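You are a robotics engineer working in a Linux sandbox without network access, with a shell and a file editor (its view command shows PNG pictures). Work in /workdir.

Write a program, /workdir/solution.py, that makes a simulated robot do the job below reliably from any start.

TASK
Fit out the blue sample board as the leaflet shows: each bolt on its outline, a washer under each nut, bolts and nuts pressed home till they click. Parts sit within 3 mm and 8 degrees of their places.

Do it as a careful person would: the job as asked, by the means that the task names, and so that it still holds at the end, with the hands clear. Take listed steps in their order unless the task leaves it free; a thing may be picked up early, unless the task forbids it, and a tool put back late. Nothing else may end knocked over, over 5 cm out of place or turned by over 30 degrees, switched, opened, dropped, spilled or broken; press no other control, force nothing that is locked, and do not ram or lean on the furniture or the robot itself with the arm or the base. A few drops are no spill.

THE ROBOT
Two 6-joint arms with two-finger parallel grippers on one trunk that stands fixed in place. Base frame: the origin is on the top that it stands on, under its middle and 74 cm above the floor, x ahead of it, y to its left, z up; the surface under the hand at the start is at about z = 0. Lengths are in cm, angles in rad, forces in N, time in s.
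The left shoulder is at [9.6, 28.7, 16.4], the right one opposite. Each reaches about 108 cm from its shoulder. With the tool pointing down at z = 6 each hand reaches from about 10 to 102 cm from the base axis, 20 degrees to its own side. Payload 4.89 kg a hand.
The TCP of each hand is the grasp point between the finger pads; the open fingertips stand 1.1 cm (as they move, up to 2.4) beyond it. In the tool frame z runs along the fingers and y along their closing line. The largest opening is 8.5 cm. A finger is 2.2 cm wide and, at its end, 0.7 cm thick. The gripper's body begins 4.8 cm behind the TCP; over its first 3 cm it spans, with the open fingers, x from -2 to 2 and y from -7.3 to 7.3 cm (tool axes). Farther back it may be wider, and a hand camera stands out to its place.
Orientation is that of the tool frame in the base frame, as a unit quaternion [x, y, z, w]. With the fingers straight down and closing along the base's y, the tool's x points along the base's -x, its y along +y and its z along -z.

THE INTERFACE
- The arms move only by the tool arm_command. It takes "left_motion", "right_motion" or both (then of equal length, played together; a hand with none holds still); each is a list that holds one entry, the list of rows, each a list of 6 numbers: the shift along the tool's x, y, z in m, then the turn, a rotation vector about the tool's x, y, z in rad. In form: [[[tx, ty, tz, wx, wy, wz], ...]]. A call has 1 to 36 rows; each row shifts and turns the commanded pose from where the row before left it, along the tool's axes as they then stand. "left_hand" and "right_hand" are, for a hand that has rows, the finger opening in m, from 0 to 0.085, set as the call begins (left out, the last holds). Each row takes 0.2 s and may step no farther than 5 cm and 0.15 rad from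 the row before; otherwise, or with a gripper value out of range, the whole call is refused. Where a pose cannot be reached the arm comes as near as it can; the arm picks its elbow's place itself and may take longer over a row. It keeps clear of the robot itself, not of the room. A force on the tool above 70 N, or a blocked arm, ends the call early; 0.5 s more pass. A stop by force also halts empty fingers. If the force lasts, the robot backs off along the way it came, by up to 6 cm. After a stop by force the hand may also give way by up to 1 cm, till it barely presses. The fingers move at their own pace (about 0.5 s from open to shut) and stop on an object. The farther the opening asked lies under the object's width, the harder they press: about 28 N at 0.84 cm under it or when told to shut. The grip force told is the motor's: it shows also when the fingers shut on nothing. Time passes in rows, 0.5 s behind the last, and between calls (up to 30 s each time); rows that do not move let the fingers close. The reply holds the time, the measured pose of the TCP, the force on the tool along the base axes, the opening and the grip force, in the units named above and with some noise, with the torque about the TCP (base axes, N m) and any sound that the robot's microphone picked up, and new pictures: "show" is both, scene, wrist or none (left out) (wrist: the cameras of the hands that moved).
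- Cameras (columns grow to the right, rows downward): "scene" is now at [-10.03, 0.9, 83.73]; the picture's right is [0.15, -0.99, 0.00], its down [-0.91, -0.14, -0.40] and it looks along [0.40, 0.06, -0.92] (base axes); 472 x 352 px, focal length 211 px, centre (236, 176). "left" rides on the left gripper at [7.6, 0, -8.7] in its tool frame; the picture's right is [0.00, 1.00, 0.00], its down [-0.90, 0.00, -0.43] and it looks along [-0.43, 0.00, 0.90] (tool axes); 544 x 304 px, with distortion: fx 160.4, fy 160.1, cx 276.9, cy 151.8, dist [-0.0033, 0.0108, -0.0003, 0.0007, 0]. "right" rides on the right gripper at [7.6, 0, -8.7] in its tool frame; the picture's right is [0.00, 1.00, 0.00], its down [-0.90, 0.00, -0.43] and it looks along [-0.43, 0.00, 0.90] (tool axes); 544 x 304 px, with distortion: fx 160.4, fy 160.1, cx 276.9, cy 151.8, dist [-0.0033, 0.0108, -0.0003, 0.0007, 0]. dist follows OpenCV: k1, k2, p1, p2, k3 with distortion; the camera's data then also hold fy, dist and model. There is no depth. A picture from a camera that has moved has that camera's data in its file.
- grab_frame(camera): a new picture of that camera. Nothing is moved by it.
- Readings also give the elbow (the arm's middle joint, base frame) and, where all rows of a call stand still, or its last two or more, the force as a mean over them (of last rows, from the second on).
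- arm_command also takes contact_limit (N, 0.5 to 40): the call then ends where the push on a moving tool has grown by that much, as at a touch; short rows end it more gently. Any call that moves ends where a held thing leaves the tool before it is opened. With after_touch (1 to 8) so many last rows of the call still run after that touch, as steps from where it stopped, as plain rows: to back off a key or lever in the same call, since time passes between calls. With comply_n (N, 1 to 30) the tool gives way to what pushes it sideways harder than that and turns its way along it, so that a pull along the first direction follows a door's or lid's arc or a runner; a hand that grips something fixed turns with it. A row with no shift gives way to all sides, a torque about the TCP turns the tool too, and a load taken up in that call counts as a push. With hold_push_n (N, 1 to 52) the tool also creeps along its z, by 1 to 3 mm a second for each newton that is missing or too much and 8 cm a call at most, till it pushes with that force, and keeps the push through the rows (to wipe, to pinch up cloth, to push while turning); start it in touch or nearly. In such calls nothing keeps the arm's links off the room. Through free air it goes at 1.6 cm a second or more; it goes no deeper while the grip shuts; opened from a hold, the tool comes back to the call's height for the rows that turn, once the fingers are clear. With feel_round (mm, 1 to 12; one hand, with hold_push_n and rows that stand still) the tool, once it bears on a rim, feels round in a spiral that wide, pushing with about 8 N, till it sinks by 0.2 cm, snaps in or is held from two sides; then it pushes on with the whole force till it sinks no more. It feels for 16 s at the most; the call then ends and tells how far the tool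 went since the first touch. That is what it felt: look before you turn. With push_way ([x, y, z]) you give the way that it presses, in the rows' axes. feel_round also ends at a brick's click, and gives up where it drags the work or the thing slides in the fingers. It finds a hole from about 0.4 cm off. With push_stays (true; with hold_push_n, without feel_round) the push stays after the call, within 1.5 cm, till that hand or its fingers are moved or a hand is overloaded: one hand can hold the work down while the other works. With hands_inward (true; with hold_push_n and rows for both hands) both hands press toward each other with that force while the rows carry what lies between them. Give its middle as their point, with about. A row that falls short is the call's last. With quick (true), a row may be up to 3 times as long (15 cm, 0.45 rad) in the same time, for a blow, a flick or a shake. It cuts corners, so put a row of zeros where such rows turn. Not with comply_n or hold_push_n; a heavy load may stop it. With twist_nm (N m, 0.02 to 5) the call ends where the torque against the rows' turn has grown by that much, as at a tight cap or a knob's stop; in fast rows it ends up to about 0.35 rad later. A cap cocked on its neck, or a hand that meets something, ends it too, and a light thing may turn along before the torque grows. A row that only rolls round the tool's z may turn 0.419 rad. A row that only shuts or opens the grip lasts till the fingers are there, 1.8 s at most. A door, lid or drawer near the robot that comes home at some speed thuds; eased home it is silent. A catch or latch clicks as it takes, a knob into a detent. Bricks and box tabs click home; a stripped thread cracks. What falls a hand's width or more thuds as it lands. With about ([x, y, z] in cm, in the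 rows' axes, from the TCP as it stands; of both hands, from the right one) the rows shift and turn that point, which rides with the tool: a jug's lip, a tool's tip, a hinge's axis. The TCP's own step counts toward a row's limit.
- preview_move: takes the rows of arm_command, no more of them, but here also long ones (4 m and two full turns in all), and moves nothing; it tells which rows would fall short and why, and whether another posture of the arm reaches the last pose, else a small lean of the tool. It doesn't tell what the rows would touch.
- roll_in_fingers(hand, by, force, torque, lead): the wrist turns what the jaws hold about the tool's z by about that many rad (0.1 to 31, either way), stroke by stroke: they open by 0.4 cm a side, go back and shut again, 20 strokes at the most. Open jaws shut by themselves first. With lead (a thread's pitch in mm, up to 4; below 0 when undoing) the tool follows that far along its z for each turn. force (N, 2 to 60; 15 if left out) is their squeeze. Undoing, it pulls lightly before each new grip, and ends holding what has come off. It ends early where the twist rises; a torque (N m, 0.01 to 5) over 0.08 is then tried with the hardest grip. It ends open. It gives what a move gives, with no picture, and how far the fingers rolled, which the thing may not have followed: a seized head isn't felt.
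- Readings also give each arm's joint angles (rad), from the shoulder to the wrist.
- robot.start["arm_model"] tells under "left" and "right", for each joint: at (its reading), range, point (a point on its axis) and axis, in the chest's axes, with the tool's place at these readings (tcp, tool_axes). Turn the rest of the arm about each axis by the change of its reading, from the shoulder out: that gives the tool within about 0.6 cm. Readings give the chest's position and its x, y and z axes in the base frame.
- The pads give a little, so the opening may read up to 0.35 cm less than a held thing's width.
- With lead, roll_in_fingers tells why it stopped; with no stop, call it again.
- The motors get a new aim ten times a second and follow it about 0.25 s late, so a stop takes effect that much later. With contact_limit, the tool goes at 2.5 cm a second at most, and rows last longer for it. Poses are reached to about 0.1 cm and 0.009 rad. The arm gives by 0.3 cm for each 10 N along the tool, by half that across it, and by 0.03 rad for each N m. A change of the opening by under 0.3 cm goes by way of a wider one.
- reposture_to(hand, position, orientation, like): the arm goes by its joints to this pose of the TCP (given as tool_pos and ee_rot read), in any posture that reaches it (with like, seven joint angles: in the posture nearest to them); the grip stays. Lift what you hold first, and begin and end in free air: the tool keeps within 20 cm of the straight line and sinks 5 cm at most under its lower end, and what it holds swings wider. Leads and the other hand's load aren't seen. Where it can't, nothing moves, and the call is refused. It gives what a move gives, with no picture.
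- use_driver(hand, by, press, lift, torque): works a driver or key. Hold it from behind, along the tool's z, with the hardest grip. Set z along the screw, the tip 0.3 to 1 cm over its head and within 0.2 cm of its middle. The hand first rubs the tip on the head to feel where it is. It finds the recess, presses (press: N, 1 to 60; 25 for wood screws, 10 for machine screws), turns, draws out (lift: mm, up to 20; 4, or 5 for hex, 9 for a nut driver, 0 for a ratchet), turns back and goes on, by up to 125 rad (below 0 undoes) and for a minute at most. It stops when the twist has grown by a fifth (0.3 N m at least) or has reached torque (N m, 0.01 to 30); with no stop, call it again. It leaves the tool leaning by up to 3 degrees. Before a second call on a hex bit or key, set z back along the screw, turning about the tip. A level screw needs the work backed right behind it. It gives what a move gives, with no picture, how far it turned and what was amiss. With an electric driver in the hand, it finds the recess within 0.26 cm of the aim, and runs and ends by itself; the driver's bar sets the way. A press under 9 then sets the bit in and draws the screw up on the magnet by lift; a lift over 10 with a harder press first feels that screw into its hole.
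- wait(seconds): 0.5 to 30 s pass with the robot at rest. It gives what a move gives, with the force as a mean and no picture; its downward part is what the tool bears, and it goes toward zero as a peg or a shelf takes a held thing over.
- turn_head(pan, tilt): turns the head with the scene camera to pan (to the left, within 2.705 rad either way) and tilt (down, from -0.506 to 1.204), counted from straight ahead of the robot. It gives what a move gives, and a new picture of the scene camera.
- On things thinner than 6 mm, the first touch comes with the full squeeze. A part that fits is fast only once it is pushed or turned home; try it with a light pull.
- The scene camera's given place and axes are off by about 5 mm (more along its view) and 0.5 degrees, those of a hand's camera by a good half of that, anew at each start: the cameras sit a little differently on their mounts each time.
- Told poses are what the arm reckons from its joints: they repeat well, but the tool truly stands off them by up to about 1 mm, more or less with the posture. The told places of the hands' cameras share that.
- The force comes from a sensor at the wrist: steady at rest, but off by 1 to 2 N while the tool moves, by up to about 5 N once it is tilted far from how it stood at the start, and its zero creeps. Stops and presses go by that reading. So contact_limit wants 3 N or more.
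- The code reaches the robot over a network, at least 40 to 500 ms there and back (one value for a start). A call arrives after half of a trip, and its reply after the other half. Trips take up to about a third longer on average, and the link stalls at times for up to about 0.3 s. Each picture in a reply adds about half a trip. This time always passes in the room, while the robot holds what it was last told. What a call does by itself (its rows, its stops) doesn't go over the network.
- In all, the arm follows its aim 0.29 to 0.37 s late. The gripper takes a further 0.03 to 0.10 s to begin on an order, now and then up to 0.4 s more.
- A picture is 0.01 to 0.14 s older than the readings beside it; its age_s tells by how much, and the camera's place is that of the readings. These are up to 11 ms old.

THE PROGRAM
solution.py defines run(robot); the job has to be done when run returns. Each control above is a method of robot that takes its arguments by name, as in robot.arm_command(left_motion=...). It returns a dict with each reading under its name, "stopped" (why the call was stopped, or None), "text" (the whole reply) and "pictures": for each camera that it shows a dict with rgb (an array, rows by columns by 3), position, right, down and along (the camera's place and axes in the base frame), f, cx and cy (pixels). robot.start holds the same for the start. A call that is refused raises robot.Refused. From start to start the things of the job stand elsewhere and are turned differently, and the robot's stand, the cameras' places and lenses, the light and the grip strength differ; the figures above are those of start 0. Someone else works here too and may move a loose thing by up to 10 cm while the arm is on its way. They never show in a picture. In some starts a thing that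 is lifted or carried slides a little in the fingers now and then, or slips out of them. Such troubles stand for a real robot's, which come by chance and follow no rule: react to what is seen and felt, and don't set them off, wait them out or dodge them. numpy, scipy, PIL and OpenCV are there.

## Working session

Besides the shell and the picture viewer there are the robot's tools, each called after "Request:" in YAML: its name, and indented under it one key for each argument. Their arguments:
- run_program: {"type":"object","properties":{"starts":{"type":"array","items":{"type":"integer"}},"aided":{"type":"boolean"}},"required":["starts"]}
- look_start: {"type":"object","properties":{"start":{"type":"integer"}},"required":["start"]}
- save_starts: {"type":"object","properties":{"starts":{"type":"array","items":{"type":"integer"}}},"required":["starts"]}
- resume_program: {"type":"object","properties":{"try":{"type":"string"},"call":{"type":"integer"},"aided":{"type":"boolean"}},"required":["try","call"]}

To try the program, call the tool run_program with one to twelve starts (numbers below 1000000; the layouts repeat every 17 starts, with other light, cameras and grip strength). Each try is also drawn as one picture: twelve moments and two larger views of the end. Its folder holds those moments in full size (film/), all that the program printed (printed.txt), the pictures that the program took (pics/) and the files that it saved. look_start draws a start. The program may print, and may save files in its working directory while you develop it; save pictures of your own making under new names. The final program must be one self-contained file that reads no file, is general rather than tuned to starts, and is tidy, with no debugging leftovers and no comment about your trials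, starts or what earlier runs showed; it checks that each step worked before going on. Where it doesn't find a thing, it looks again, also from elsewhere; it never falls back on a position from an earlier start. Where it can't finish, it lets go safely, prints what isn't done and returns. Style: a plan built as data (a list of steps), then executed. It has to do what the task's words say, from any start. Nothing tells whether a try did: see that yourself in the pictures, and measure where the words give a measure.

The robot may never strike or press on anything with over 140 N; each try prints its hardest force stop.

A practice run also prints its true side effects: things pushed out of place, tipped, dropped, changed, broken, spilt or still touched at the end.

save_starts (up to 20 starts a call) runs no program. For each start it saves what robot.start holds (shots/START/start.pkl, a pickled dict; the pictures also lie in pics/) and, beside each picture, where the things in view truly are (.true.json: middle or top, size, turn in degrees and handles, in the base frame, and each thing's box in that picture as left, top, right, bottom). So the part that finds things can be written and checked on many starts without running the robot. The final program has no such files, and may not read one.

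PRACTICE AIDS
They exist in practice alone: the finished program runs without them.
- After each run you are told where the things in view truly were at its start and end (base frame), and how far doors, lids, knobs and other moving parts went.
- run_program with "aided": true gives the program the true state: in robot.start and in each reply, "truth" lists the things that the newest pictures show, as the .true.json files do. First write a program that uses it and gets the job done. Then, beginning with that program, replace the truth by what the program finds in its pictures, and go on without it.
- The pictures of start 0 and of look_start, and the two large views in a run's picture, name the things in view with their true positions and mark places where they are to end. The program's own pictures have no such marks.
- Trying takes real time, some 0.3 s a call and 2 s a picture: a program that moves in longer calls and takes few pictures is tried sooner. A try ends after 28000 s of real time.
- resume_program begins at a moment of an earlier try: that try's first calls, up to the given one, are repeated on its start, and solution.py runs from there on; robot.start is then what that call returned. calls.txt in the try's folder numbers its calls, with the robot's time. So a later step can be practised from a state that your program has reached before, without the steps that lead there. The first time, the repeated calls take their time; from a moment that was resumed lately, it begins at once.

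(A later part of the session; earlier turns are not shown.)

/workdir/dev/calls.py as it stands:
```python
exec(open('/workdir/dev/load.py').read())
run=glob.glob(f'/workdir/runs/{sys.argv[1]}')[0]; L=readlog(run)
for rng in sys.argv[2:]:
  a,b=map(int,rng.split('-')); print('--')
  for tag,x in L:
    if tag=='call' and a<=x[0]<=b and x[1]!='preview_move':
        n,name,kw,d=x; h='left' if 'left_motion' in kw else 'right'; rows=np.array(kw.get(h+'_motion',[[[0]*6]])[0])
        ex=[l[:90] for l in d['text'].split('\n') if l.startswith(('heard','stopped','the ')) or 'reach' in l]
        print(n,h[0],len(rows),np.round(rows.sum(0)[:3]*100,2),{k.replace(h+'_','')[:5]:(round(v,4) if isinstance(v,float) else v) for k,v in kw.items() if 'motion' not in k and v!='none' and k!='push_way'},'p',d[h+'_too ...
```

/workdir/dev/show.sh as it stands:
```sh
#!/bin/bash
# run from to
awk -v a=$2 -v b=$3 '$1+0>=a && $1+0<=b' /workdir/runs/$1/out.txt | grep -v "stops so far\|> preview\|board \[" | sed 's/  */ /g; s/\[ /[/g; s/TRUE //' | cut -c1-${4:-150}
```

```bash
cd /workdir && dev/show.sh 037_start162 120 740 160 | head -50; python3 dev/calls.py 037_start162 181-215 | cut -c1-170 | head -40; cat dev/x11.py
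```

```text
 141 candidate 0.89 0.89 rival 0.63 [20.24 41.38 1.27 4.59 0.07] err [0.13 -0.04 0.27] yaw -91 tilt 90
 155 press [19.9 41.78 4.35] [-0.4 0.7 1.1] 0
 156 eased [-0.8 0.4 3.1] 0
 156 drag M16 bolt [1.25 83.83 4.49 1.85 -0.2 0. ] [-1. 0.04 -0. ] [-0.02 0.04 -0.14] [-0.8 0.4 3.1]
 157 > arm_com ["right hand out of reach, approached as far as the arm can: row 7 (row 7: the arm would meet the robot's body; short by 0.2 cm and 0.0 rad)"]
 157 dragged [-2.29 0.19 -0.14] [3.6 -0.2 8.4]
 158 > arm_com ['right hand out of reach, approached as far as the arm can: row 1 (row 1: the arm would meet the other arm; short by 2.9 cm and 0.0 rad)']
 159 > arm_com ['right hand out of reach, approached as far as the arm can: row 1 (row 1: the arm would meet the other arm; short by 3.5 cm and 0.0 rad)']
 181 candidate 0.68 0.68 rival 0.74 [18. 42.07 1.07 4.56 0.07] err [-0.36 -0.05 0.07] yaw -93 tilt 90
 181 candidate 0.65 0.65 rival 0.73 [18.07 43.19 1.78 4.6 0.07] err [-1.49 -0.11 0.78] yaw -91 tilt 90
 181 PRINT fit the M16 bolt: SLIP base12
 206 candidate 0.69 0.69 rival 0.73 [18.07 41.93 1.07 4.58 0.06] err [-0.24 0.04 0.07] yaw -92 tilt 90
 206 candidate 0.68 0.68 rival 0.73 [18.05 43.29 1.88 4.59 0.08] err [-1.58 -0.15 0.88] yaw -91 tilt 90
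 273 candidate 0.72 0.72 rival 0.75 [17.98 42.01 1.07 4.57 0.07] err [-0.3 -0.07 0.07] yaw -92 tilt 90
 381 PRINT fit the M16 bolt: neither hand has room to take it
 405 candidate 0.72 0.52 rival 0.74 [18.05 42.13 1.13 4.58 0.06] err [-0.43 -0. 0.13] yaw -92 tilt 90
 405 candidate 0.68 0.68 rival 0.73 [18.02 44.75 2.66 4.58 0.1 ] err [-3.03 -0.37 1.66] yaw -91 tilt 90
 405 candidate 0.67 0.67 rival 0.71 [17.99 45.76 3.26 4.59 0.11] err [-4.03 -0.51 2.26] yaw -91 tilt 90
 494 candidate 0.59 0.59 rival 0.65 [17.42 43.44 1.74 7.87 -0.18] err [1.75 0.54 0.74] yaw 97 tilt 90
 494 candidate 0.58 0.58 rival 0.65 [17.27 44.18 2.17 7.86 -0.19] err [2.48 0.72 1.17] yaw 96 tilt 90
 494 PRINT fit the M16 bolt: neither hand has room to take it
 519 candidate 0.66 0.26 rival 0.72 [17.96 43.34 1.85 4.58 0.07] err [-1.62 -0.25 0.85] yaw -92 tilt 90
 519 candidate 0.66 0.46 rival 0.73 [18.02 41.98 1.04 4.59 0.06] err [-0.28 -0.01 0.04] yaw -91 tilt 90
 519 candidate 0.56 0.56 rival 0.69 [18.03 46.58 3.78 7.81 -0.26] err [4.87 0.18 2.78] yaw 94 tilt 90
 519 candidate 0.68 0.48 rival 0.72 [18. 42.04 1.08 4.57 0.06] err [-0.34 -0.05 0.08] yaw -92 tilt 90
 519 candidate 0.60 0.60 rival 0.69 [18. 46.37 3.66 4.61 0.12] err [-4.64 -0.49 2.66] yaw -90 tilt 90
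 519 candidate 0.58 0.38 rival 0.63 [17.24 44.29 2.23 7.86 -0.2 ] err [2.59 0.74 1.23] yaw 96 tilt 90
 519 candidate 0.48 0.48 rival 0.64 [22.17 21.03 2.23 4.88 0.2 ] err [21.08 0.67 1.23] yaw -74 tilt 90
 533 candidate 0.83 0.63 rival 0.75 [18.08 41.57 1.25 4.62 0. ] err [0.12 0.09 0.25] yaw -89 tilt 90
 623 candidate 0.69 0.69 rival 0.74 [17.96 41.94 1.09 4.58 0.06] err [-0.24 -0.07 0.09] yaw -91 tilt 90
 623 candidate 0.68 0.68 rival 0.74 [18. 43.17 1.78 4.57 0.08] err [-1.46 -0.2 0.78] yaw -92 tilt 90
 731 PRINT fit the M16 bolt: neither hand has room to take it
 737 fit the M12 bolt
 737 candidate 0.80 0.80 rival 0.78 [47.6 44.57 0.79 1.03 0.06] err [-0.12 0.16 -0.01] yaw 1 tilt 30
 737 fit the M10 bolt
 737 candidate 0.90 0.90 rival 0.65 [34.73 39.59 2.25 0.07 -0.02] err [0.03 -0.01 -0.05] yaw -1 tilt 9
 737 fit the M24 washer
 737 fit the M20 washer
 737 fit the M16 washer
 737 fit the M12 washer
 737 fit the M10 washer
 737 fit the M24 nut
 737 candidate 0.80 0.80 rival 0.56 [16.99 -1.77 0.95 0.42 0. ] err [0. 0.04 -0.05] yaw 1 tilt 0
 737 fit the M20 nut
 737 candidate 0.75 0.75 rival 0.55 [32.44 -18.06 0.8 0.46 0. ] err [0.1 0.1 0. ] yaw -0 tilt 0
 737 fit the M16 nut
 737 candidate 0.83 0.83 rival 0.62 [17.49 -8.8 0.65 0.26 0. ] err [-0.01 0.01 -0.05] yaw 0 tilt 0
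 737 fit the M12 nut
 737 candidate 0.76 0.76 rival 0.79 [48.3 -47.68 0.5 -0.44 0. ] err [-0.06 0.11 0. ] yaw 2 tilt 0
 737 fit the M10 nut
--
181 l 1 [0. 0. 0.] {'show': 'wrist'} p [23.04, 67.83, 11.48] F [-0.9, 0.6, 0.0] T [-0.08, -0.12, 0.01] o 8.5 0.0 
182 l 3 [0. 0. 0.] {'hand': 0.085} p [23.04, 67.83, 11.48] F [-0.5, 0.3, 0.2] T [-0.05, -0.05, -0.01] o 8.5 0.0 
183 l 1 [0. 0. 0.] {'conta': 15} p [23.04, 67.83, 11.48] F [-0.7, 0.5, 0.4] T [-0.08, -0.1, 0.01] o 8.5 0.0 
184 l 1 [ 0.   -0.   -0.02] {'conta': 15} p [23.04, 67.83, 11.48] F [-0.5, 0.2, 0.3] T [-0.03, -0.06, 0.0] o 8.5 0.0 
185 l 1 [ 0.04 -0.06 -0.  ] {'conta': 15} p [23.06, 67.96, 11.48] F [-0.3, 0.0, 0.4] T [0.0, -0.04, 0.01] o 8.5 0.0 
186 l 1 [ 0.   -0.   -0.02] {'conta': 15} p [23.05, 67.93, 11.57] F [0.1, -0.2, 0.0] T [0.01, 0.03, 0.01] o 8.5 0.1 
187 l 1 [0. 0. 0.] {'conta': 15} p [23.05, 67.94, 11.58] F [-0.4, 0.4, 0.4] T [-0.07, -0.06, 0.01] o 8.5 0.1 
188 l 30 [ 36.54  -5.54 -30.55] {} p [37.84, 28.79, 42.18] F [-0.6, 0.8, -0.2] T [-0.14, -0.07, 0.0] o 8.5 0.0 
189 l 34 [-44.86 109.6   -0.05] {} p [-32.39, 67.34, 42.01] F [0.3, 1.1, 0.5] T [-0.15, 0.07, 0.0] o 8.5 0.1 
190 r 34 [ 54.22 105.34   0.5 ] {} p [37.95, -28.67, 41.72] F [-0.2, 0.0, -0.4] T [0.02, -0.05, -0.01] o 8.5 0.1 
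191 r 3 [0. 0. 0.] {'hand': 0.085} p [37.98, -28.72, 41.72] F [-0.5, -0.2, -0.5] T [0.04, -0.09, -0.01] o 8.5 0.1 
195 r 34 [ -45.25 -109.68   -0.37] {} p [-32.14, -67.7, 41.98] F [0.0, 0.5, -0.2] T [-0.05, -0.02, -0.01] o 8.5 0.0 
196 l 34 [  53.98 -105.87    0.36] {} p [38.15, 28.94, 41.78] F [-0.5, 0.9, 0.5] T [-0.14, -0.05, 0.01] o 8.5 0.1 
197 l 3 [0. 0. 0.] {'hand': 0.085} p [38.15, 28.95, 41.78] F [-0.1, 0.4, 0.3] T [-0.07, 0.01, 0.01] o 8.5 0.0 
199 l 16 [23.52 29.72 30.27] {} p [23.16, 67.93, 11.56] F [0.0, -0.1, 0.2] T [0.01, 0.03, 0.01] o 8.5 0.0 
200 l 1 [0. 0. 0.] {'show': 'wrist'} p [23.17, 67.93, 11.57] F [0.2, 0.1, 0.0] T [-0.03, 0.05, 0.02] o 8.5 0.0 
202 l 15 [0.1  0.01 0.07] {} p [23.02, 67.94, 11.51] F [0.1, 0.4, 0.0] T [-0.06, 0.01, 0.01] o 8.5 0.1 
203 l 1 [0. 0. 0.] {'show': 'wrist'} p [23.02, 67.94, 11.51] F [0.3, 0.1, 0.1] T [-0.02, 0.06, 0.0] o 8.5 0.1 
205 l 15 [0.04 0.01 0.01] {} p [23.02, 67.94, 11.47] F [-0.2, 0.7, 0.5] T [-0.11, -0.02, 0.01] o 8.5 0.0 
206 l 1 [0. 0. 0.] {'show': 'wrist'} p [23.02, 67.94, 11.47] F [-0.2, 0.7, 0.7] T [-0.12, -0.01, 0.0] o 8.5 0.1 
207 l 31 [ 36.58  -5.22 -30.53] {} p [37.82, 28.54, 42.01] F [-0.3, 1.2, -0.2] T [-0.19, -0.03, 0.02] o 8.5 0.0 
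208 l 34 [-45.27 109.84   0.32] {} p [-32.25, 67.46, 42.11] F [0.1, 0.5, 0.3] T [-0.07, 0.04, 0.02] o 8.5 0.0 
209 r 34 [ 54.47 105.19  -0.02] {} p [37.89, -28.45, 41.97] F [-0.4, -0.4, 0.0] T [0.07, -0.08, -0.01] o 8.5 0.0 
210 r 3 [0. 0. 0.] {'hand': 0.033} p [37.9, -28.51, 41.98] F [-0.6, -0.3, 0.1] T [0.07, -0.09, -0.02] o 3.29 0.0 
# dev only: shove parts up to the arms' bases, then fit just those
ATTEMPTS, PASSES = 4, 1
_CAP = [1400]
_done = set()
def _fit(self, part):
    if part.kind == 'washer': return
    if part not in _done:
        _done.add(part)
        s = self.locate(part)
        if self.off_bases(s.pose) > 23: return
        goal = 9.5 + (part.column * 0.9 + self.board[0] * 7) % 3.5
        for _ in range(4):
            if self.off_bases(s.pose) < goal + 1: break
            base = min((a.base for a in self.arms.values()), key=lambda b: norm(b - s.pose[:2])); d = base - s.pose[:2]
            if not self.drag(part, placed(frame_of(s.pose), spine(part)[::3]), s.views, [np.arctan2(d[1], d[0])]): break
            self.forget(part, s.pose); s = self.locate(part)
        self.dragged.pop(part, None)
        raise Setback(f"SLIP base{self.off_bases(s.pose):.0f}")
    self.place(part, self.pick(part))
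PLAN = [Step(s.stage, s.title, _fit, s.arguments) if s.action is Job.fit else s for s in PLAN if s.action is not Job.count_clicks]
```

```bash
cd /workdir && for s in 163 166 169 160 172; do echo == $s; dev/show.sh 037_start$s 0 2000 150 | grep "PRINT\| drag \|dragged" | head -34; done
```

```text
== 163
 70 drag M20 bolt [1.21 88.03 5.1 2.09 0. 0. ] [-0.99 -0.16 -0. ] [-0. 0.05 -0.44] [-0.5 -0.1 2.2]
 71 dragged [-3.3 -0.54 -0.47] [3.4 0.6 6.4]
 116 drag M20 bolt [1.24 87.89 4.54 2.08 0. 0. ] [-0.98 -0.18 -0. ] [-0.07 0.04 0.22] [0.1 -0.6 2.6]
 117 dragged [-1.5 -0.14 0.22] [3.5 -0.3 6.9]
 164 drag M20 bolt [1.24 87.97 4.66 2.08 0. 0. ] [-0.98 -0.18 -0. ] [0.04 0.03 0.73] [-0.2 -0.6 2.9]
 165 dragged [-1.5 -0.16 0.7 ] [2.8 -0.2 7.1]
 201 PRINT fit the M20 bolt: SLIP base12
 323 PRINT fit the M20 bolt: neither hand has room to take it
 472 PRINT fit the M20 bolt: neither hand has room to take it
 615 PRINT fit the M20 bolt: neither hand has room to take it
 630 drag M16 bolt [1.13 71.61 4.07 1.37 0. 0. ] [-0.8 0.6 -0. ] [0.01 -0.03 0.14] [-0.3 -0.1 2.4]
 631 dragged [-2.62 2.04 0.13] [2.4 -1.9 8.2]
 652 drag M16 bolt [1.18 73.01 4.07 1.33 0. 0. ] [-0.81 0.59 -0. ] [0.03 0. 0.15] [-0.1 -0.5 2.8]
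 653 dragged [-2.65 2.09 0.13] [2.3 -2.5 8.8]
 683 drag M16 bolt [0.07 38.37 4.4 2.8 0. 0. ] [-0.96 0.27 -0. ] [-0.01 -0. -0.68] [-1.1 0. 3.8]
 684 dragged [-3.22 0.97 -0.66] [2.3 -1.1 6.8]
 708 drag M16 bolt [1.22 74.66 4.25 1.31 0. 0. ] [-0.82 0.57 -0. ] [0.02 -0.01 -0.01] [-0.2 -0.4 2.5]
 709 dragged [-2.31 1.79 0.01] [2.4 -2.7 8.4]
 731 PRINT fit the M16 bolt: SLIP base14
 833 PRINT fit the M16 bolt: the right arm was stopped
1087 PRINT fit the M16 bolt: neither hand has room to take it
1348 PRINT fit the M16 bolt: neither hand has room to take it
1371 drag M12 bolt [1.26 79.58 5.62 1.39 -0.4 -0. ] [-0.88 0.48 -0. ] [0.09 -0.01 -0.71] [-0.6 -0.1 0. ]
1372 dragged [-1.13 0.55 -0.72] [0.1 -0.1 -0.5]
1401 PRINT CAPPED
== 166
 70 drag M24 bolt [1.18 79.6 5.57 1.69 0. 0. ] [-0.96 0.27 -0. ] [-0.03 0.02 -0.19] [-0.2 -0.1 3.1]
 71 dragged [-3.44 0.97 -0.91] [0.4 -2.2 5.5]
 118 drag M24 bolt [1.21 81.42 4.89 1.72 0. 0. ] [-0.98 0.21 -0. ] [-0.02 -0. 0.18] [0. -0.2 2.6]
 119 dragged [-2.58 0.58 0.15] [2.7 -1.1 9.2]
 164 drag M24 bolt [1.22 80.73 5.11 1.71 0. 0. ] [-0.98 0.21 -0. ] [0.04 -0.01 0.07] [-0.3 -0.3 2.6]
 165 dragged [-1.78 0.41 0.03] [3.8 -1.6 7.3]
 213 drag M24 bolt [1.21 80.88 5.11 1.72 0. 0. ] [-0.98 0.21 -0. ] [0.08 0.01 0.91] [0.4 -0.8 3.3]
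 214 dragged [-2.26 0.59 0.88] [4.1 -0.5 5.5]
 266 PRINT fit the M24 bolt: SLIP base12
 364 PRINT fit the M24 bolt: it isn't where it was seen
 464 PRINT fit the M24 bolt: it isn't where it was seen
 562 PRINT fit the M24 bolt: it isn't where it was seen
 579 drag M16 bolt [0.96 15.79 4.29 2.44 -0.2 0. ] [-0.97 -0.25 -0. ] [-0.02 0.01 0.07] [-1.4 -0.9 3.1]
 580 dragged [-2.66 -0.62 0.08] [2.7 1.4 7.4]
 614 drag M16 bolt [1.05 13.17 4.45 2.35 -0.4 -0. ] [-0.97 -0.26 -0. ] [-0.01 0.12 0.01] [-1. -1.3 3.9]
 615 dragged [-3.23 -0.77 -0.02] [2.3 0.3 5.8]
 682 drag M16 bolt [1.25 87.51 4.32 -2.58 0.6 -0. ] [-0.97 -0.24 -0. ] [-0.01 0. 0.03] [-0.5 -0.3 2.5]
 683 dragged [-0.86 -0.21 0.03] [1.3 0.3 6.1]
 691 PRINT fit the M16 bolt: the right arm was stopped
 824 drag M20 nut [-1.25 61.8 3.98 -0.58 0. 0. ] [-0.26 -0.97 -0. ] [-0.01 -0. -0.07] [-0.8 0. 3.2]
 825 dragged [-0.88 -3.38 -0.03] [0.3 1.2 3.4]
 846 drag M20 nut [-1.27 64.48 3.98 -0.56 0. 0. ] [-0.26 -0.97 -0. ] [-0.04 -0.02 -0.05] [-0.1 0.7 3.2]
 847 dragged [-0.98 -3.39 -0.05] [0.8 2.1 2.4]
 868 drag M20 nut [-1.3 67.17 3.98 -0.53 0. 0. ] [-0.25 -0.97 -0. ] [0.01 -0. -0.05] [-0.2 0.2 2.9]
 869 dragged [-0.91 -3.35 -0.06] [0.3 1.5 2.6]
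 900 drag M20 nut [-1.26 71.23 5.08 -0.98 0. 0. ] [0.62 0.78 -0. ] [0.01 0.02 -0.62] [-0.4 0.1 0. ]
 901 dragged [2.19 2.75 -0.65] [-0.5 -0.2 -0.4]
 921 drag M20 nut [-1.06 72.28 6.78 -1.51 0. 0. ] [-0.84 -0.55 -0. ] [0.04 -0.06 -0.59] [-0.1 0.1 -0.1]
 922 dragged [-2.94 -1.96 -0.68] [0.1 0.4 -0.4]
 981 PRINT fit the M20 nut: SLIP base33
1002 drag M20 nut [-1.07 74.62 5.08 -1.48 0. 0. ] [-0.83 -0.56 -0. ] [0. 0.04 -0.7 ] [-0.1 0. -0.2]
1003 dragged [-2.86 -1.99 -0.69] [-0.3 0.1 -0.7]
1052 PRINT fit the M20 nut: the fingers closed to 4.11 cm
1147 PRINT fit the M20 nut: the M20 nut has left its place
== 169
 70 drag M24 bolt [1.2 72.49 5.02 1.23 0. 0. ] [-0.76 0.65 -0. ] [-0.06 0.03 0.29] [0.1 -0.2 2.3]
 71 dragged [-2.55 2.31 0.07] [1.9 -2.5 6.6]
 118 drag M24 bolt [1.22 73.36 4.81 1.2 0. 0. ] [-0.75 0.66 -0. ] [0.04 0.02 0.23] [-0.5 0.4 2.8]
 119 dragged [-2.36 2.15 0.25] [4.2 -3. 6.8]
 164 drag M24 bolt [1.21 74.99 4.72 1.21 0. 0. ] [-0.75 0.66 -0. ] [-0.03 0.01 0.21] [-0.4 -0.1 2.7]
 165 dragged [-2.31 2.12 0.12] [3.5 -0.4 7.3]
 211 drag M24 bolt [1.22 75.6 4.66 1.2 0. 0. ] [-0.75 0.66 -0. ] [0.05 0.02 0.23] [-1.1 -1.2 4.5]
 212 dragged [-1.69 1.61 0.24] [2.5 -2.3 6.7]
 248 PRINT fit the M24 bolt: SLIP base13
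 378 PRINT fit the M24 bolt: neither hand has room to take it
 625 drag M24 bolt [1.25 77.2 4.84 0.85 -0.2 0. ] [0.5 -0.87 -0. ] [0.05 -0.04 0.11] [-0.4 -0.7 3.3]
 626 dragged [1.71 -3.08 -0.17] [-0.2 -0.4 6.1]
 771 drag M12 bolt [1.21 78.58 3.65 1.59 0. 0. ] [-0.94 0.33 -0. ] [0.07 0. 0.1 ] [-0.4 0. 2.5]
 772 dragged [-2.23 0.87 0.08] [3.7 -0.8 7.5]
 805 drag M12 bolt [1.11 82.85 3.83 1.88 0. 0. ] [-0.99 0.15 -0. ] [0.05 0. -0.26] [-0.4 0.1 2.9]
 806 dragged [-3.28 0.62 -0.22] [2.5 0.2 7.8]
 827 drag M12 bolt [1.22 78.21 3.5 1.59 0. 0. ] [-0.95 0.32 -0. ] [-0.05 -0.04 0.12] [-0.7 -0.7 3.7]
 828 dragged [-1.87 0.63 0.14] [2.7 -2.3 9.2]
 859 drag M12 bolt [1.15 82.31 3.75 1.84 0. 0. ] [-0.99 0.15 -0. ] [0.04 -0.05 -0.15] [-0.1 -1.2 2.6]
 860 dragged [-3.29 0.56 -0.18] [3.6 -0.1 7.6]
 875 PRINT fit the M12 bolt: SLIP base11
 940 PRINT fit the M12 bolt: neither hand has room to take it
 995 PRINT fit the M12 bolt: the fingers closed to 0.93 cm
1026 PRINT fit the M12 bolt: it isn't where it was seen
1038 drag M16 nut [-1.25 64.81 3.68 -0.66 0. 0. ] [-0.34 -0.94 -0. ] [-0. -0.11 -0.01] [-0.2 0.4 2.6]
1039 dragged [-1.2 -3.33 -0.03] [1.1 1.1 2.4]
1060 drag M16 nut [-1.28 66.67 3.68 -0.63 0. 0. ] [-0.33 -0.94 -0. ] [-0.01 0.02 -0.01] [0.1 0.9 2.3]
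1061 dragged [-1.17 -3.27 0. ] [0.9 1.5 2.4]
1094 drag M16 nut [-1.31 68.24 3.68 -0.62 0. 0. ] [-0.34 -0.94 -0. ] [0.02 -0.04 -0.03] [-0.3 0.5 2.8]
1095 dragged [-0.81 -2.14 -0.02] [0. 1.9 3.2]
1254 PRINT fit the M16 nut: the left arm fell short
1401 PRINT CAPPED
== 160
 71 drag M24 bolt [1.21 78.92 5.24 1.62 0. 0. ] [-0.95 0.31 -0. ] [-0.05 -0. 0.17] [-0.9 0.4 2.8]
 72 dragged [-2.77 0.85 -0.18] [1.3 -0.9 6.6]
 117 drag M24 bolt [1.21 78.09 5.1 1.57 0. 0. ] [-0.93 0.36 -0. ] [0.03 0.02 0.1 ] [-0.4 0.5 2.5]
 118 dragged [-1.6 0.7 0.05] [-1.6 0.4 2.2]
 163 drag M24 bolt [1.21 78.85 5.23 1.57 0. 0. ] [-0.94 0.35 -0. ] [-0.01 0.04 -0.01] [-0.4 -0.1 2.7]
 164 dragged [-2.5 1.04 -0.02] [3.3 -1.1 7.4]
 216 PRINT fit the M24 bolt: SLIP base13
 314 PRINT fit the M24 bolt: the right arm was stopped
 408 drag M20 bolt [0.98 16.97 4.58 2.52 -0.2 0. ] [-0.94 -0.35 -0. ] [0.03 0.07 0.16] [-1.1 -0.8 3.2]
 409 dragged [-3.26 -1.19 -0.87] [-0.1 0. -0.3]
 446 drag M20 bolt [1.03 15.13 4.81 2.47 -0.2 -0. ] [-0.94 -0.34 -0. ] [0.03 0.07 -0.09] [-0.5 -1. 2.9]
 447 dragged [-2.19 -0.83 -1.13] [0.8 -0.3 -0.3]
 485 drag M20 bolt [1.1 15.12 4.79 2.39 -0.2 0. ] [-0.94 -0.35 -0. ] [0.08 0. 0. ] [-1.3 -1.2 6.2]
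 486 dragged [-2.64 -1. -0.01] [4.2 0.6 8. ]
 523 drag M20 bolt [1.23 11.86 4.83 2.27 -0.4 -0. ] [-0.94 -0.35 -0. ] [0.08 0.06 0.02] [-0.7 -1.4 3.6]
 524 dragged [-3.05 -1.17 0.02] [3.7 -0.2 6.7]
 562 PRINT fit the M20 bolt: SLIP base15
 674 drag M24 nut [-1.28 64.21 4.28 -0.5 0. 0. ] [-0.21 -0.98 -0. ] [0.03 -0.01 -0.02] [-0.1 0.6 3.1]
 675 dragged [-0.68 -3.39 -0.02] [0.5 2.1 4.3]
 696 drag M24 nut [-1.3 66.94 4.28 -0.49 0. 0. ] [-0.22 -0.98 -0. ] [0.02 -0.02 0.02] [0.2 0.9 2.2]
 697 dragged [-0.79 -3.44 0. ] [0.7 1.9 3.5]
 886 drag M24 nut [-0.79 65.78 4.28 -1.69 0. 0. ] [-0.79 -0.62 -0. ] [0.06 -0.01 0.99] [-0.7 1.2 3.4]
 887 dragged [-2.68 -2.12 0.99] [1.2 2.5 3.8]
 908 drag M24 nut [-0.85 66.64 5.48 -1.64 0. 0. ] [-0.79 -0.61 -0. ] [-0.06 0.04 -0.02] [-0.5 0.5 2.5]
 909 dragged [-2.81 -2.09 0. ] [0.6 1.7 2.6]
 924 PRINT fit the M24 nut: SLIP base39
1009 PRINT fit the M24 nut: the M24 nut has left its place
1092 PRINT fit the M24 nut: the M24 nut has left its place
1183 drag M10 nut [-1.15 84.17 3.18 -1.9 0. 0. ] [-1. -0.09 -0. ] [0.03 -0.07 0.01] [-0.7 -0.1 3.1]
1184 dragged [-3.47 -0.38 0.02] [0.7 -0.2 2.8]
1205 drag M10 nut [-1.17 83.43 3.18 -1.89 0. 0. ] [-1. -0.09 -0. ] [-0.06 -0.01 0.02] [-0.1 0.3 2.8]
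1206 dragged [-3.57 -0.27 0.05] [1.2 0.3 2.8]
1239 drag M10 nut [-1.19 82.79 3.18 -1.87 0. 0. ] [-1. -0.08 -0. ] [0.01 -0.07 0.04] [0.2 1. 2.5]
1240 dragged [-3.51 -0.32 0.01] [1.5 0.5 3.2]
== 172
 70 drag M24 bolt [1.18 71.08 5.07 1.26 0. 0. ] [-0.76 0.64 -0. ] [0.01 0. 0.4 ] [1.7 -0.8 3.3]
 71 dragged [-0.76 0.58 0.19] [1.4 -0.1 0.1]
 91 drag M24 bolt [1.19 70.59 4.9 1.21 0. 0. ] [-0.74 0.68 -0. ] [-0. 0.01 0.34] [-0.6 -0.9 4.9]
 92 dragged [-0.5 0.52 0.31] [-1. -0.4 1.6]
 111 drag M24 bolt [1.19 70.7 4.91 1.21 0. 0. ] [-0.74 0.67 -0. ] [0.02 0.08 0.32] [-0.7 -0.1 4. ]
 112 dragged [-0.59 0.54 0.31] [-0.5 -0.1 2.2]
 159 drag M24 bolt [1.2 72.62 4.89 1.21 0. 0. ] [-0.74 0.67 -0. ] [0.03 0.04 0.2 ] [-0.2 -0.3 2.8]
 160 dragged [-2.38 2.39 0.2 ] [3.1 -3. 7.2]
 198 PRINT fit the M24 bolt: SLIP base16
 281 drag M20 nut [-1.47 69.83 3.98 0.28 0. 0. ] [0.38 -0.93 -0. ] [0.04 -0.04 -0.58] [-0.8 -0.7 -0.4]
 282 dragged [0.55 -1.19 -0.59] [0. -0.4 -0.6]
 313 drag M20 nut [-1.42 64.01 3.98 0.1 0. 0. ] [0.25 -0.97 -0. ] [-0.03 -0.06 -0.04] [1.4 0.9 3.1]
 314 dragged [0.86 -3.44 -0.05] [0.1 1.4 3.4]
 336 drag M20 nut [-1.43 65.71 3.98 0.12 0. 0. ] [0.26 -0.97 -0. ] [0.02 0. -0.05] [0.3 1.3 4. ]
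 337 dragged [0.94 -3.41 -0.04] [-0.3 2.7 5.3]
 368 drag M20 nut [-0.33 28.94 5.18 -2.72 0. 0. ] [-1. -0.1 -0. ] [-0.02 0.02 0.33] [0.6 -0.1 3. ]
 369 dragged [-3.4 -0.31 0.34] [1.9 -0.6 3.5]
 384 PRINT fit the M20 nut: SLIP base27
 458 PRINT fit the M20 nut: the M20 nut has left its place
 529 PRINT fit the M20 nut: the M20 nut has left its place
 607 PRINT fit the M20 nut: the M20 nut has left its place
 622 drag M12 nut [-1.2 80.45 3.38 -1.72 0. 0. ] [-0.98 -0.22 -0. ] [-0. -0.03 -0.01] [-0.2 -0.2 2.7]
 623 dragged [-3.43 -0.78 -0.01] [2. 0.6 3.5]
 656 drag M12 nut [-1.21 82.86 4.09 -1.75 0. 0. ] [0.98 0.18 -0. ] [-0. -0.03 -0.65] [0. 0. 0.1]
 657 dragged [3.55 0.65 -0.61] [-0.4 -0.1 -0.7]
 683 drag M12 nut [-0.2 24.97 5.45 -2.68 0. 0. ] [-0.97 -0.26 -0. ] [0.06 0.09 -0.23] [-0.7 0.1 2.8]
 684 dragged [-3.26 -0.84 -0.24] [2.2 0.9 5.4]
 708 drag M12 nut [-1.08 80.48 5.1 -1.8 0. 0. ] [-0.97 -0.25 -0. ] [0.04 -0.01 0.22] [-0.6 0.5 2.3]
 709 dragged [-3.36 -0.91 0.21] [0. 1.3 2.7]
 730 drag M12 nut [-1.12 80.33 5.13 -1.77 0. 0. ] [-0.97 -0.25 -0. ] [0.06 0.02 0.17] [-0.3 0.4 3.5]
 731 dragged [-3.33 -0.81 0.17] [1.7 1. 2.9]
 746 PRINT fit the M12 nut: SLIP base21
 808 PRINT Not done: fit the M20 nut
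```

```bash
cd /workdir && cat src/a_head.py src/b_view.py
```

```text
"""Fit out the blue sample board: five bolts, then five washers, then five nuts.

Lengths are in cm, angles in rad and forces in N. A frame is a pair (position, rotation matrix).
The pose of a loose part is (x, y, z, yaw, pitch), that of the board (x, y, z, yaw).
"""
from collections import namedtuple
from contextlib import suppress
from functools import lru_cache
from itertools import groupby, islice, product

import cv2
import numpy as np
from scipy.optimize import least_squares
from scipy.spatial.transform import Rotation

# ---------------------------------------------------------------- the kit


class Size(namedtuple("Size", "name thread flats head length washer washer_high nut_high")):
    @property
    def corners(self):
        return self.flats * 2 / np.sqrt(3)


SIZES = (
    Size("M10", 1.0, 1.7, 0.64, 6.64, 2.0, 0.20, 0.8),
    Size("M12", 1.2, 1.9, 0.75, 7.25, 2.4, 0.25, 1.0),
    Size("M16", 1.6, 2.4, 1.00, 8.00, 3.0, 0.30, 1.3),
    Size("M20", 2.0, 3.0, 1.25, 9.25, 3.7, 0.30, 1.6),
    Size("M24", 2.4, 3.6, 1.50, 10.5, 4.4, 0.40, 1.9),
)

# The board's x runs from M10 to M24, its y from the pegs to the tips of the bolts.
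BOARD_HALF = np.array([16.5, 10.0])
BOARD_TOP = 2.07
BORDER_LINE = (16.17, 9.71)
COLUMN_X = (-12.69, -6.49, -0.29, 5.91, 12.11)
PEG_Y = -5.0
HEAD_Y = -1.4
LEAFLET_HALF_WIDTH, LEAFLET_DEPTH, LEAFLET_LEAN, LEAFLET_HEIGHT = 21.0, 19.0, 13.4, 26.5


class Part(namedtuple("Part", "kind column")):
    """A bolt (x toward its tip), a washer or a nut (x toward a corner), with the origin in its middle."""

    def __str__(self):
        return f"{self.size.name} {self.kind}"

    @property
    def size(self):
        return SIZES[self.column]

    @property
    def width(self):
        """What the fingers span when they hold it."""
        return {"bolt": self.size.thread, "washer": self.size.washer, "nut": self.size.flats}[self.kind]

    @property
    def height(self):
        return {"bolt": self.size.thread, "washer": self.size.washer_high, "nut": self.size.nut_high}[self.kind]

    @property
    def lying_z(self):
        """Height of its middle over the surface that it lies on."""
        return 0.27 * self.size.flats + 0.23 * self.size.thread if self.kind == "bolt" else self.height / 2

    @property
    def seat(self):
        """Its place, in the board's axes from the middle of the board's face."""
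        size, x = self.size, COLUMN_X[self.column]
        if self.kind == "bolt":
            return np.array([x, HEAD_Y + size.length / 2, size.corners / 2 + 0.22])
        return np.array([x, PEG_Y, self.height / 2 + (size.washer_high if self.kind == "nut" else 0.0)])


# ---------------------------------------------------------------- geometry

UP = np.array([0.0, 0.0, 1.0])
FINGERS_DOWN = np.diag([-1.0, 1.0, -1.0])


def wrap(angle, period=2 * np.pi):
    return (angle + period / 2) % period - period / 2


def norm(vectors):
    return np.linalg.norm(vectors, axis=-1)


def rotation(vector):
    return Rotation.from_rotvec(vector).as_matrix()


def turn_between(axes, other):
    """The rotation vector, in the first axes, that takes them to the other."""
    return Rotation.from_matrix(axes.T @ other).as_rotvec()


def turned(yaw, pitch=0.0):
    """Rotation matrices for a pitch about y followed by a yaw about z."""
    yaw, pitch = np.broadcast_arrays(yaw, pitch)
    c, s, cp, sp = np.cos(yaw), np.sin(yaw), np.cos(pitch), np.sin(pitch)
    entries = [c * cp, -s, c * sp, s * cp, c, s * sp, -sp, 0 * c, cp]
    return np.stack(entries, -1).reshape(yaw.shape + (3, 3))


def pointing_down(yaw, lean=0.0, roll=0.0):
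    """Tool axes with the fingers down and the hand camera looking toward yaw."""
    return turned(yaw) @ FINGERS_DOWN @ rotation([roll, lean, 0.0])


def at_height(point, z):
    return np.array([point[0], point[1], z])


def raised(frame, by):
    return frame[0] + by * UP, frame[1]


def frame_of(pose):
    return pose[..., :3], turned(pose[..., 3], pose[..., 4])


def placed(frame, points):
    """Points given in one frame, or in a stack of frames, in the base's axes."""
    return frame[0][..., None, :] + points @ np.swapaxes(frame[1], -1, -2)


def from_board(board, points):
    return board[:3] + np.asarray(points) @ turned(board[3]).T


def to_board(board, points):
    return (np.asarray(points) - board[:3]) @ turned(board[3])


def over_board(board, points):
    return np.all(np.abs(to_board(board, points[..., :3])[..., :2]) < BOARD_HALF, -1)


def grid(*axes):
    return np.stack(np.meshgrid(*axes, indexing="ij"), -1).reshape(-1, len(axes)).astype(float)


def circle(count):
    angles = np.arange(count) * 2 * np.pi / count
    return np.stack([np.cos(angles), np.sin(angles), 0 * angles], -1)


def climb(score, start, spread, rounds=9, count=120):
    """Maximise a vectorised score by sampling ever closer round the best samples."""
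    random = np.random.default_rng(0)
    best, spread = np.array(start, float), np.array(spread, float)
    for _ in range(rounds):
        steps = random.normal(size=(count // 2, len(best))) * spread
        samples = np.vstack([best, best + steps, best - steps])
        best = samples[np.argsort(-score(samples))[:5]].mean(0)
        spread *= 0.7
    return best


def fingertip(opening):
    """How far the fingertips stand beyond the TCP: they swing on links as the gripper closes."""
    link = 5.7
    return 2.4 - 0.92 * (link - np.sqrt(link ** 2 - (opening / 2 - 0.5) ** 2))


def hand_pieces(opening):
    """The corners of the convex pieces of the gripper, in the tool frame."""
    y, z = opening / 2, fingertip(opening)
    outlines = (
        (1.1, [(y, z), (y + 0.7, z), (y + 1.4, z - 1.9), (y + 1.4, z - 3.8), (y, z - 3.8)]),
        (1.5, [(y, z - 3.8), (y + 1.6, z - 3.6), (y + 3.2, z - 4.8), (y + 3.2, z - 5.8), (y, z - 5.8)]),
        (2.0, [(y + 0.1, z - 4.2), (y + 1.5, z - 4.2), (y + 3.1, z - 5.3), (6.9, -9.0), (0.6, -8.0)]),
    )
    palm = [np.vstack([circle(12) * (3.3, 3.6, 0) - 5.9 * UP, circle(12) * (3.9, 4.3, 0) - 9.0 * UP]),
            grid([-1.6, 1.6], [-2.1, 2.1], [-9.0, -5.0])]
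    return palm + [np.array([(x, side * b, c) for x in (-half, half) for b, c in outline])
                   for side in (-1, 1) for half, outline in outlines]


# ---------------------------------------------------------------- pictures

CAMERA_IN_TOOL = np.array([7.62, 0.0, -8.68])


def ramp(value, low, high):
    return np.clip((value - low) / (high - low), 0, 1)


def sample(image, pixels):
    """Bilinear samples of an image; zero outside it."""
    flat = pixels.reshape(-1, 2).astype(np.float32)
    padded = np.zeros((len(flat) // 512 + 1, 512, 2), np.float32)
    padded.reshape(-1, 2)[:len(flat)] = flat
    values = cv2.remap(image, padded, None, cv2.INTER_LINEAR)
    return values.reshape(-1, *image.shape[2:])[:len(flat)].reshape(pixels.shape[:-1] + image.shape[2:])


class View:
    """A picture with its camera's place. Its layers are tint (log of blue over red) and shade (log of
    brightness), both counted from the table's own, how surely the pixel shows paint rather than steel, and
    whether the hand leaves it free."""

    def __init__(self, picture, tool=None, opening=None, mount=np.zeros(6), board=None):
        self.rgb = cv2.GaussianBlur(np.asarray(picture["rgb"], np.float32), (0, 0), 0.6)
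        self.focal = np.array([picture["f"], picture.get("fy", picture["f"])])
        self.centre = np.array([picture["cx"], picture["cy"]])
        self.distortion = picture.get("dist", np.zeros(5))
        told = np.array([picture["right"], picture["down"], picture["along"]]).T
        self.told_axes = Rotation.from_matrix(told).as_matrix()
        self.told_origin = np.array(picture["position"]) if tool is None else tool[0] + tool[1] @ CAMERA_IN_TOOL
        self.tool = tool
        self.set_mount(mount)
        self.layers = self._layers(self._free_pixels(opening, 3 if mount.any() else 13), self._board_pixels(board))

    def set_mount(self, mount):
        """Correct the camera's told place by a shift and a turn in its own axes."""
        self.origin = self.told_origin + self.told_axes @ mount[:3]
        self.axes = self.told_axes @ rotation(mount[3:])

    def project(self, points):
        local = (np.asarray(points) - self.origin) @ self.axes
        depth = np.maximum(local[..., 2], 0.2)
        x, y = local[..., 0] / depth, local[..., 1] / depth
        k1, k2, p1, p2, k3 = self.distortion
        xc, yc = np.clip(x, -2.5, 2.5), np.clip(y, -2.5, 2.5)
        r2 = xc * xc + yc * yc
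        gain = 1 + r2 * (k1 + r2 * (k2 + r2 * k3))
        return self.centre + self.focal * np.stack([x * gain + 2 * p1 * xc * yc + p2 * (r2 + 2 * xc * xc),
                                                    y * gain + 2 * p2 * xc * yc + p1 * (r2 + 2 * yc * yc)], -1)

    def read(self, points):
        """Tint, shade, paint and visibility at these places."""
        tint, shade, paint, free = np.moveaxis(sample(self.layers, self.project(points)), -1, 0)
        return tint, shade, paint, free > 0.99

    def detail(self, points):
        """Weight of this view for these places: grows with the pixels it has for a level square cm."""
        offset = self.origin - points
        return (offset[..., 2] / norm(offset) ** 3 * 400) ** 2

    def shows_ground(self, points, on_board):
        """Whether the bare board, or else the bare table, shows at these places."""
        tint, shade, _, seen = self.read(points)
        return seen & np.where(on_board, tint > 0.85, (np.abs(tint) < 0.12) & (shade > -0.9))

    def erase(self, points):
        """Paint table over a thing that has been taken away."""
        mask = np.zeros(self.rgb.shape[:2], np.uint8)
        self._fill(mask, points, 1)
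        self.layers[cv2.dilate(mask, None) > 0, :3] = 0

    def _fill(self, mask, points, value):
        cv2.fillConvexPoly(mask, cv2.convexHull(np.round(self.project(points)).astype(np.int32)), value)

    def _free_pixels(self, opening, margin):
        free = np.ones(self.rgb.shape[:2], np.uint8)
        if self.tool is not None:
            for piece in hand_pieces(opening):
                self._fill(free, placed(self.tool, piece), 0)
        return cv2.erode(free, np.ones((margin, margin), np.uint8))

    def _board_pixels(self, board):
        mask = np.zeros(self.rgb.shape[:2], np.uint8)
        if board is not None:
            self._fill(mask, from_board(board, grid(*((-half, half) for half in BOARD_HALF + 0.2), [0])), 1)
        return mask

    def _layers(self, free, on_board):
        red, green, blue = np.log(np.moveaxis(self.rgb, -1, 0) + 8)
        layers = np.dstack([blue - red, np.log(self.rgb.mean(-1) + 8), green - (red + blue) / 2, free])
        layers = layers.astype(np.float32)
        pixels = self.project(grid(np.arange(-4, 56, 0.7), np.arange(-46, 70, 0.7), [0]))
        top = sample(layers, pixels)
        clipped = sample(self.rgb, pixels)[:, 0] > 245
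        glaring = (clipped * top[:, 3]).sum() > 0.1 * top[:, 3].sum()
        usable = (top[:, 3] > 0.99) & (top[:, 0] > -0.7) & (top[:, 0] < 0.3)
        top = top[usable & ~clipped if (usable & ~clipped).sum() > 100 else usable]
        if len(top):
            counts, edges = np.histogram(top[:, 0], np.arange(-0.72, 0.34, 0.02))
            commonest = edges[np.convolve(counts, [1, 2, 3, 2, 1], "same").argmax()] + 0.01
            layers[..., :3] -= np.median(top[np.abs(top[:, 0] - commonest) < 0.06, :3], 0)
        if glaring:
            layers[..., 0] *= 1 - ramp(self.rgb[..., 0], 240, 251) * (1 - 0.6 * ramp(blue - red, -0.03, 0))
        # Broad glare is the table's; narrow white highlights are steel.
        narrow = cv2.morphologyEx(layers[..., 1], cv2.MORPH_TOPHAT, np.ones((17, 17), np.uint8))
        highlight = ramp(narrow, 0.15, 0.4) * ramp(self.rgb.min(-1), 190, 225)
        layers[..., 0] += highlight * np.maximum(0.33 - layers[..., 0], 0)
        # The next table is greener than steel; the board's print and pegs are a shade redder.
        tint, _, greenness, _ = np.moveaxis(layers, -1, 0)
        green_over_red = cv2.GaussianBlur(greenness + np.interp(tint, (0, 0.34, 0.6), (0, 0.17, 0.19)), (0, 0), 0.6)
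        printed = on_board * ramp(green_over_red, 0.135, 0.11) * (1 - highlight)
        layers[..., 2] = np.maximum(ramp(greenness, 0.1, 0.17), printed)
        return layers
```

```bash
cd /workdir && dev/show.sh 037_start166 266 466 150 | head -24; echo; dev/show.sh 037_start163 731 1090 150 | head -30; echo;  dev/show.sh 037_start169 875 1030 150 | head -30
```

```text
 266 candidate 0.52 0.52 rival 0.57 [18.1 39.47 2.97 9.25 0.35] err [-1.04 0.14 1.47] yaw 1 tilt 30
 266 PRINT fit the M24 bolt: SLIP base12
 289 candidate 0.47 0.47 rival 0.63 [27.03 49.33 2.4 4.1 0.24] err [-13.5 2.68 0.9 ] yaw 66 tilt 30
 289 candidate 0.52 0.52 rival 0.57 [18.1 39.47 2.97 9.25 0.35] err [-1.04 0.14 1.47] yaw 1 tilt 30
 303 candidate 0.48 0.48 rival 0.55 [18.5 39.25 4.5 2.94 0.44] err [-1.48 0.26 3. ] yaw -0 tilt 30
 319 candidate 0.48 0.48 rival 0.55 [18.5 39.25 4.5 2.94 0.44] err [-1.48 0.26 3. ] yaw -0 tilt 30
 357 grasp right 3.18 [1.26 81.27 4.7 1.71 -0.25 -0. ] 3.5 [0. 0. 1.78] -14.7
 364 PRINT fit the M24 bolt: it isn't where it was seen
 387 candidate 0.48 0.48 rival 0.65 [27.02 49.31 2.4 4.11 0.24] err [-13.47 2.74 0.9 ] yaw 66 tilt 30
 387 candidate 0.48 0.28 rival 0.55 [18.5 39.25 4.5 2.94 0.44] err [-1.48 0.26 3. ] yaw -0 tilt 30
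 401 candidate 0.51 0.31 rival 0.57 [18.07 39.51 3.09 2.98 0.35] err [-1. 0.12 1.59] yaw 1 tilt 30
 401 candidate 0.50 0.30 rival 0.57 [18.19 39.44 3.56 2.97 0.38] err [-1.13 0.17 2.06] yaw 1 tilt 30
 417 candidate 0.51 0.31 rival 0.57 [18.07 39.51 3.09 2.98 0.35] err [-1. 0.12 1.59] yaw 1 tilt 30
 417 candidate 0.50 0.30 rival 0.57 [18.19 39.44 3.56 2.97 0.38] err [-1.13 0.17 2.06] yaw 1 tilt 30
 457 grasp right 3.18 [1.26 81.31 4.82 1.72 -0.25 -0. ] 3.5 [0. 0. 1.78] -14.76
 464 PRINT fit the M24 bolt: it isn't where it was seen

 731 candidate 0.67 0.67 rival 0.62 [19.25 45.76 2.99 3.76 0. ] err [-8.82 -7.29 1.99] yaw 38 tilt 30
 731 PRINT fit the M16 bolt: SLIP base14
 756 candidate 0.68 0.68 rival 0.63 [18.57 44.86 2.14 3.75 -0.04] err [-7.64 -7.07 1.14] yaw 38 tilt 30
 781 grasp right 4.28 [1.27 86.41 3.33 2.47 -0.04 0.4 ] 2.7 [0. 0. 1.29] -26.24
 788 candidate 0.59 0.59 rival 0.69 [18.6 44.28 2.23 3.85 -0.12] err [-7.96 -5.81 1.23] yaw 43 tilt 30
 788 candidate 0.58 0.58 rival 0.70 [18.58 44.35 2.15 3.85 -0.1 ] err [-8. -5.86 1.15] yaw 44 tilt 30
 788 candidate 0.56 0.56 rival 0.54 [19.83 43.3 4.33 6.91 -0.26] err [7.92 4.87 3.33] yaw -141 tilt 30
 788 candidate 0.61 0.61 rival 0.62 [16.54 34.68 1.23 3.12 0.04] err [-0.24 0.02 0.23] yaw 2 tilt 30
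 788 candidate 0.61 0.61 rival 0.62 [17.05 34.85 2.04 3.12 0.1 ] err [-0.75 -0.16 1.04] yaw 2 tilt 30
 801 grasp right 2.62 [1.25 76.37 2.81 1.87 -0.36 0. ] 2.7 [-0.46 0. 1.86] -16.54
 808 candidate 0.72 0.72 rival 0.66 [16.37 34.62 1.05 3.11 0.05] err [-0.07 0.08 0.05] yaw 1 tilt 30
 821 grasp right 1.68 [1.26 76.23 2.72 1.86 -0.35 -0. ] 2.7 [0. 0. 1.78] -16.46
 824 exact 0.71 [16.39 34.64 1.07 3.11 0.05] err [-0.09 0.06 0.07] yaw 1 tilt 30
 831 grip 1.56 miss [0.05 0.05 0.06] F [-0.5 -0.1 0.9] False
 833 PRINT fit the M16 bolt: the right arm was stopped
 842 LOST M16 bolt [17.94 32.02 5.64] 1.52
 867 candidate 0.72 0.72 rival 0.65 [14.81 34.22 1.25 0.63 0.07] err [0.32 -0.09 0.25] yaw 91 tilt 90
 975 candidate 0.70 0.70 rival 0.65 [14.85 34.47 1.28 0.62 0.06] err [0.49 0.1 0.28] yaw 90 tilt 90
1087 PRINT fit the M16 bolt: neither hand has room to take it

 875 candidate 0.84 0.64 rival 0.78 [34.93 47.42 2.45 3.55 0.1 ] err [-20.4 -1.08 1.65] yaw -116 tilt 30
 875 candidate 0.73 0.73 rival 0.57 [16.56 38.41 0.79 5.51 0.06] err [-0.04 -0.02 -0.01] yaw -3 tilt 30
 875 PRINT fit the M12 bolt: SLIP base11
 889 candidate 0.77 0.77 rival 0.59 [16.58 38.35 0.8 5.51 0.06] err [0.02 -0.05 -0. ] yaw -4 tilt 30
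 940 PRINT fit the M12 bolt: neither hand has room to take it
 968 candidate 0.66 0.66 rival 0.67 [23.08 40.18 1.2 0.05 -0.04] err [6.56 1.44 0.4 ] yaw 44 tilt 30
 968 candidate 0.65 0.65 rival 0.67 [23.57 40.75 1.77 0.03 -0.03] err [7.04 2.15 0.97] yaw 43 tilt 30
 975 grasp right 3.1 [1.21 82.86 2.58 1.99 0.04 0. ] 1.7 [0. 0. 1.38] -17.68
 982 candidate 0.76 0.76 rival 0.92 [23.75 41.31 1.79 6.22 -0.16] err [6.97 3.32 0.99] yaw 38 tilt 30
 982 candidate 0.75 0.75 rival 0.92 [23.75 41.31 1.78 -0.06 -0.16] err [6.96 3.33 0.98] yaw 38 tilt 30
 985 grasp right 3.07 [1.21 84.1 3.15 1.88 0.16 0. ] 1.7 [0. 0. 1.38] -18.8
 988 exact 0.73 [23.67 41.26 1.83 6.25 -0.11] err [6.97 3.11 1.03] yaw 39 tilt 30
 995 grip 0.93 miss [0.08 0. 0.51] F [-1.4 0.1 -0.2] True
 995 PRINT fit the M12 bolt: the fingers closed to 0.93 cm
1011 candidate 0.86 0.66 rival 0.84 [35.43 47.58 2.02 3.59 0.17] err [-20.94 -0.02 1.22] yaw -113 tilt 30
1020 grasp left 1.53 [0.64 26.66 3.35 -0.17 -0.17 -0.2 ] 2.3 [0. 0. 1.38] -23.65
1026 PRINT fit the M12 bolt: it isn't where it was seen
```

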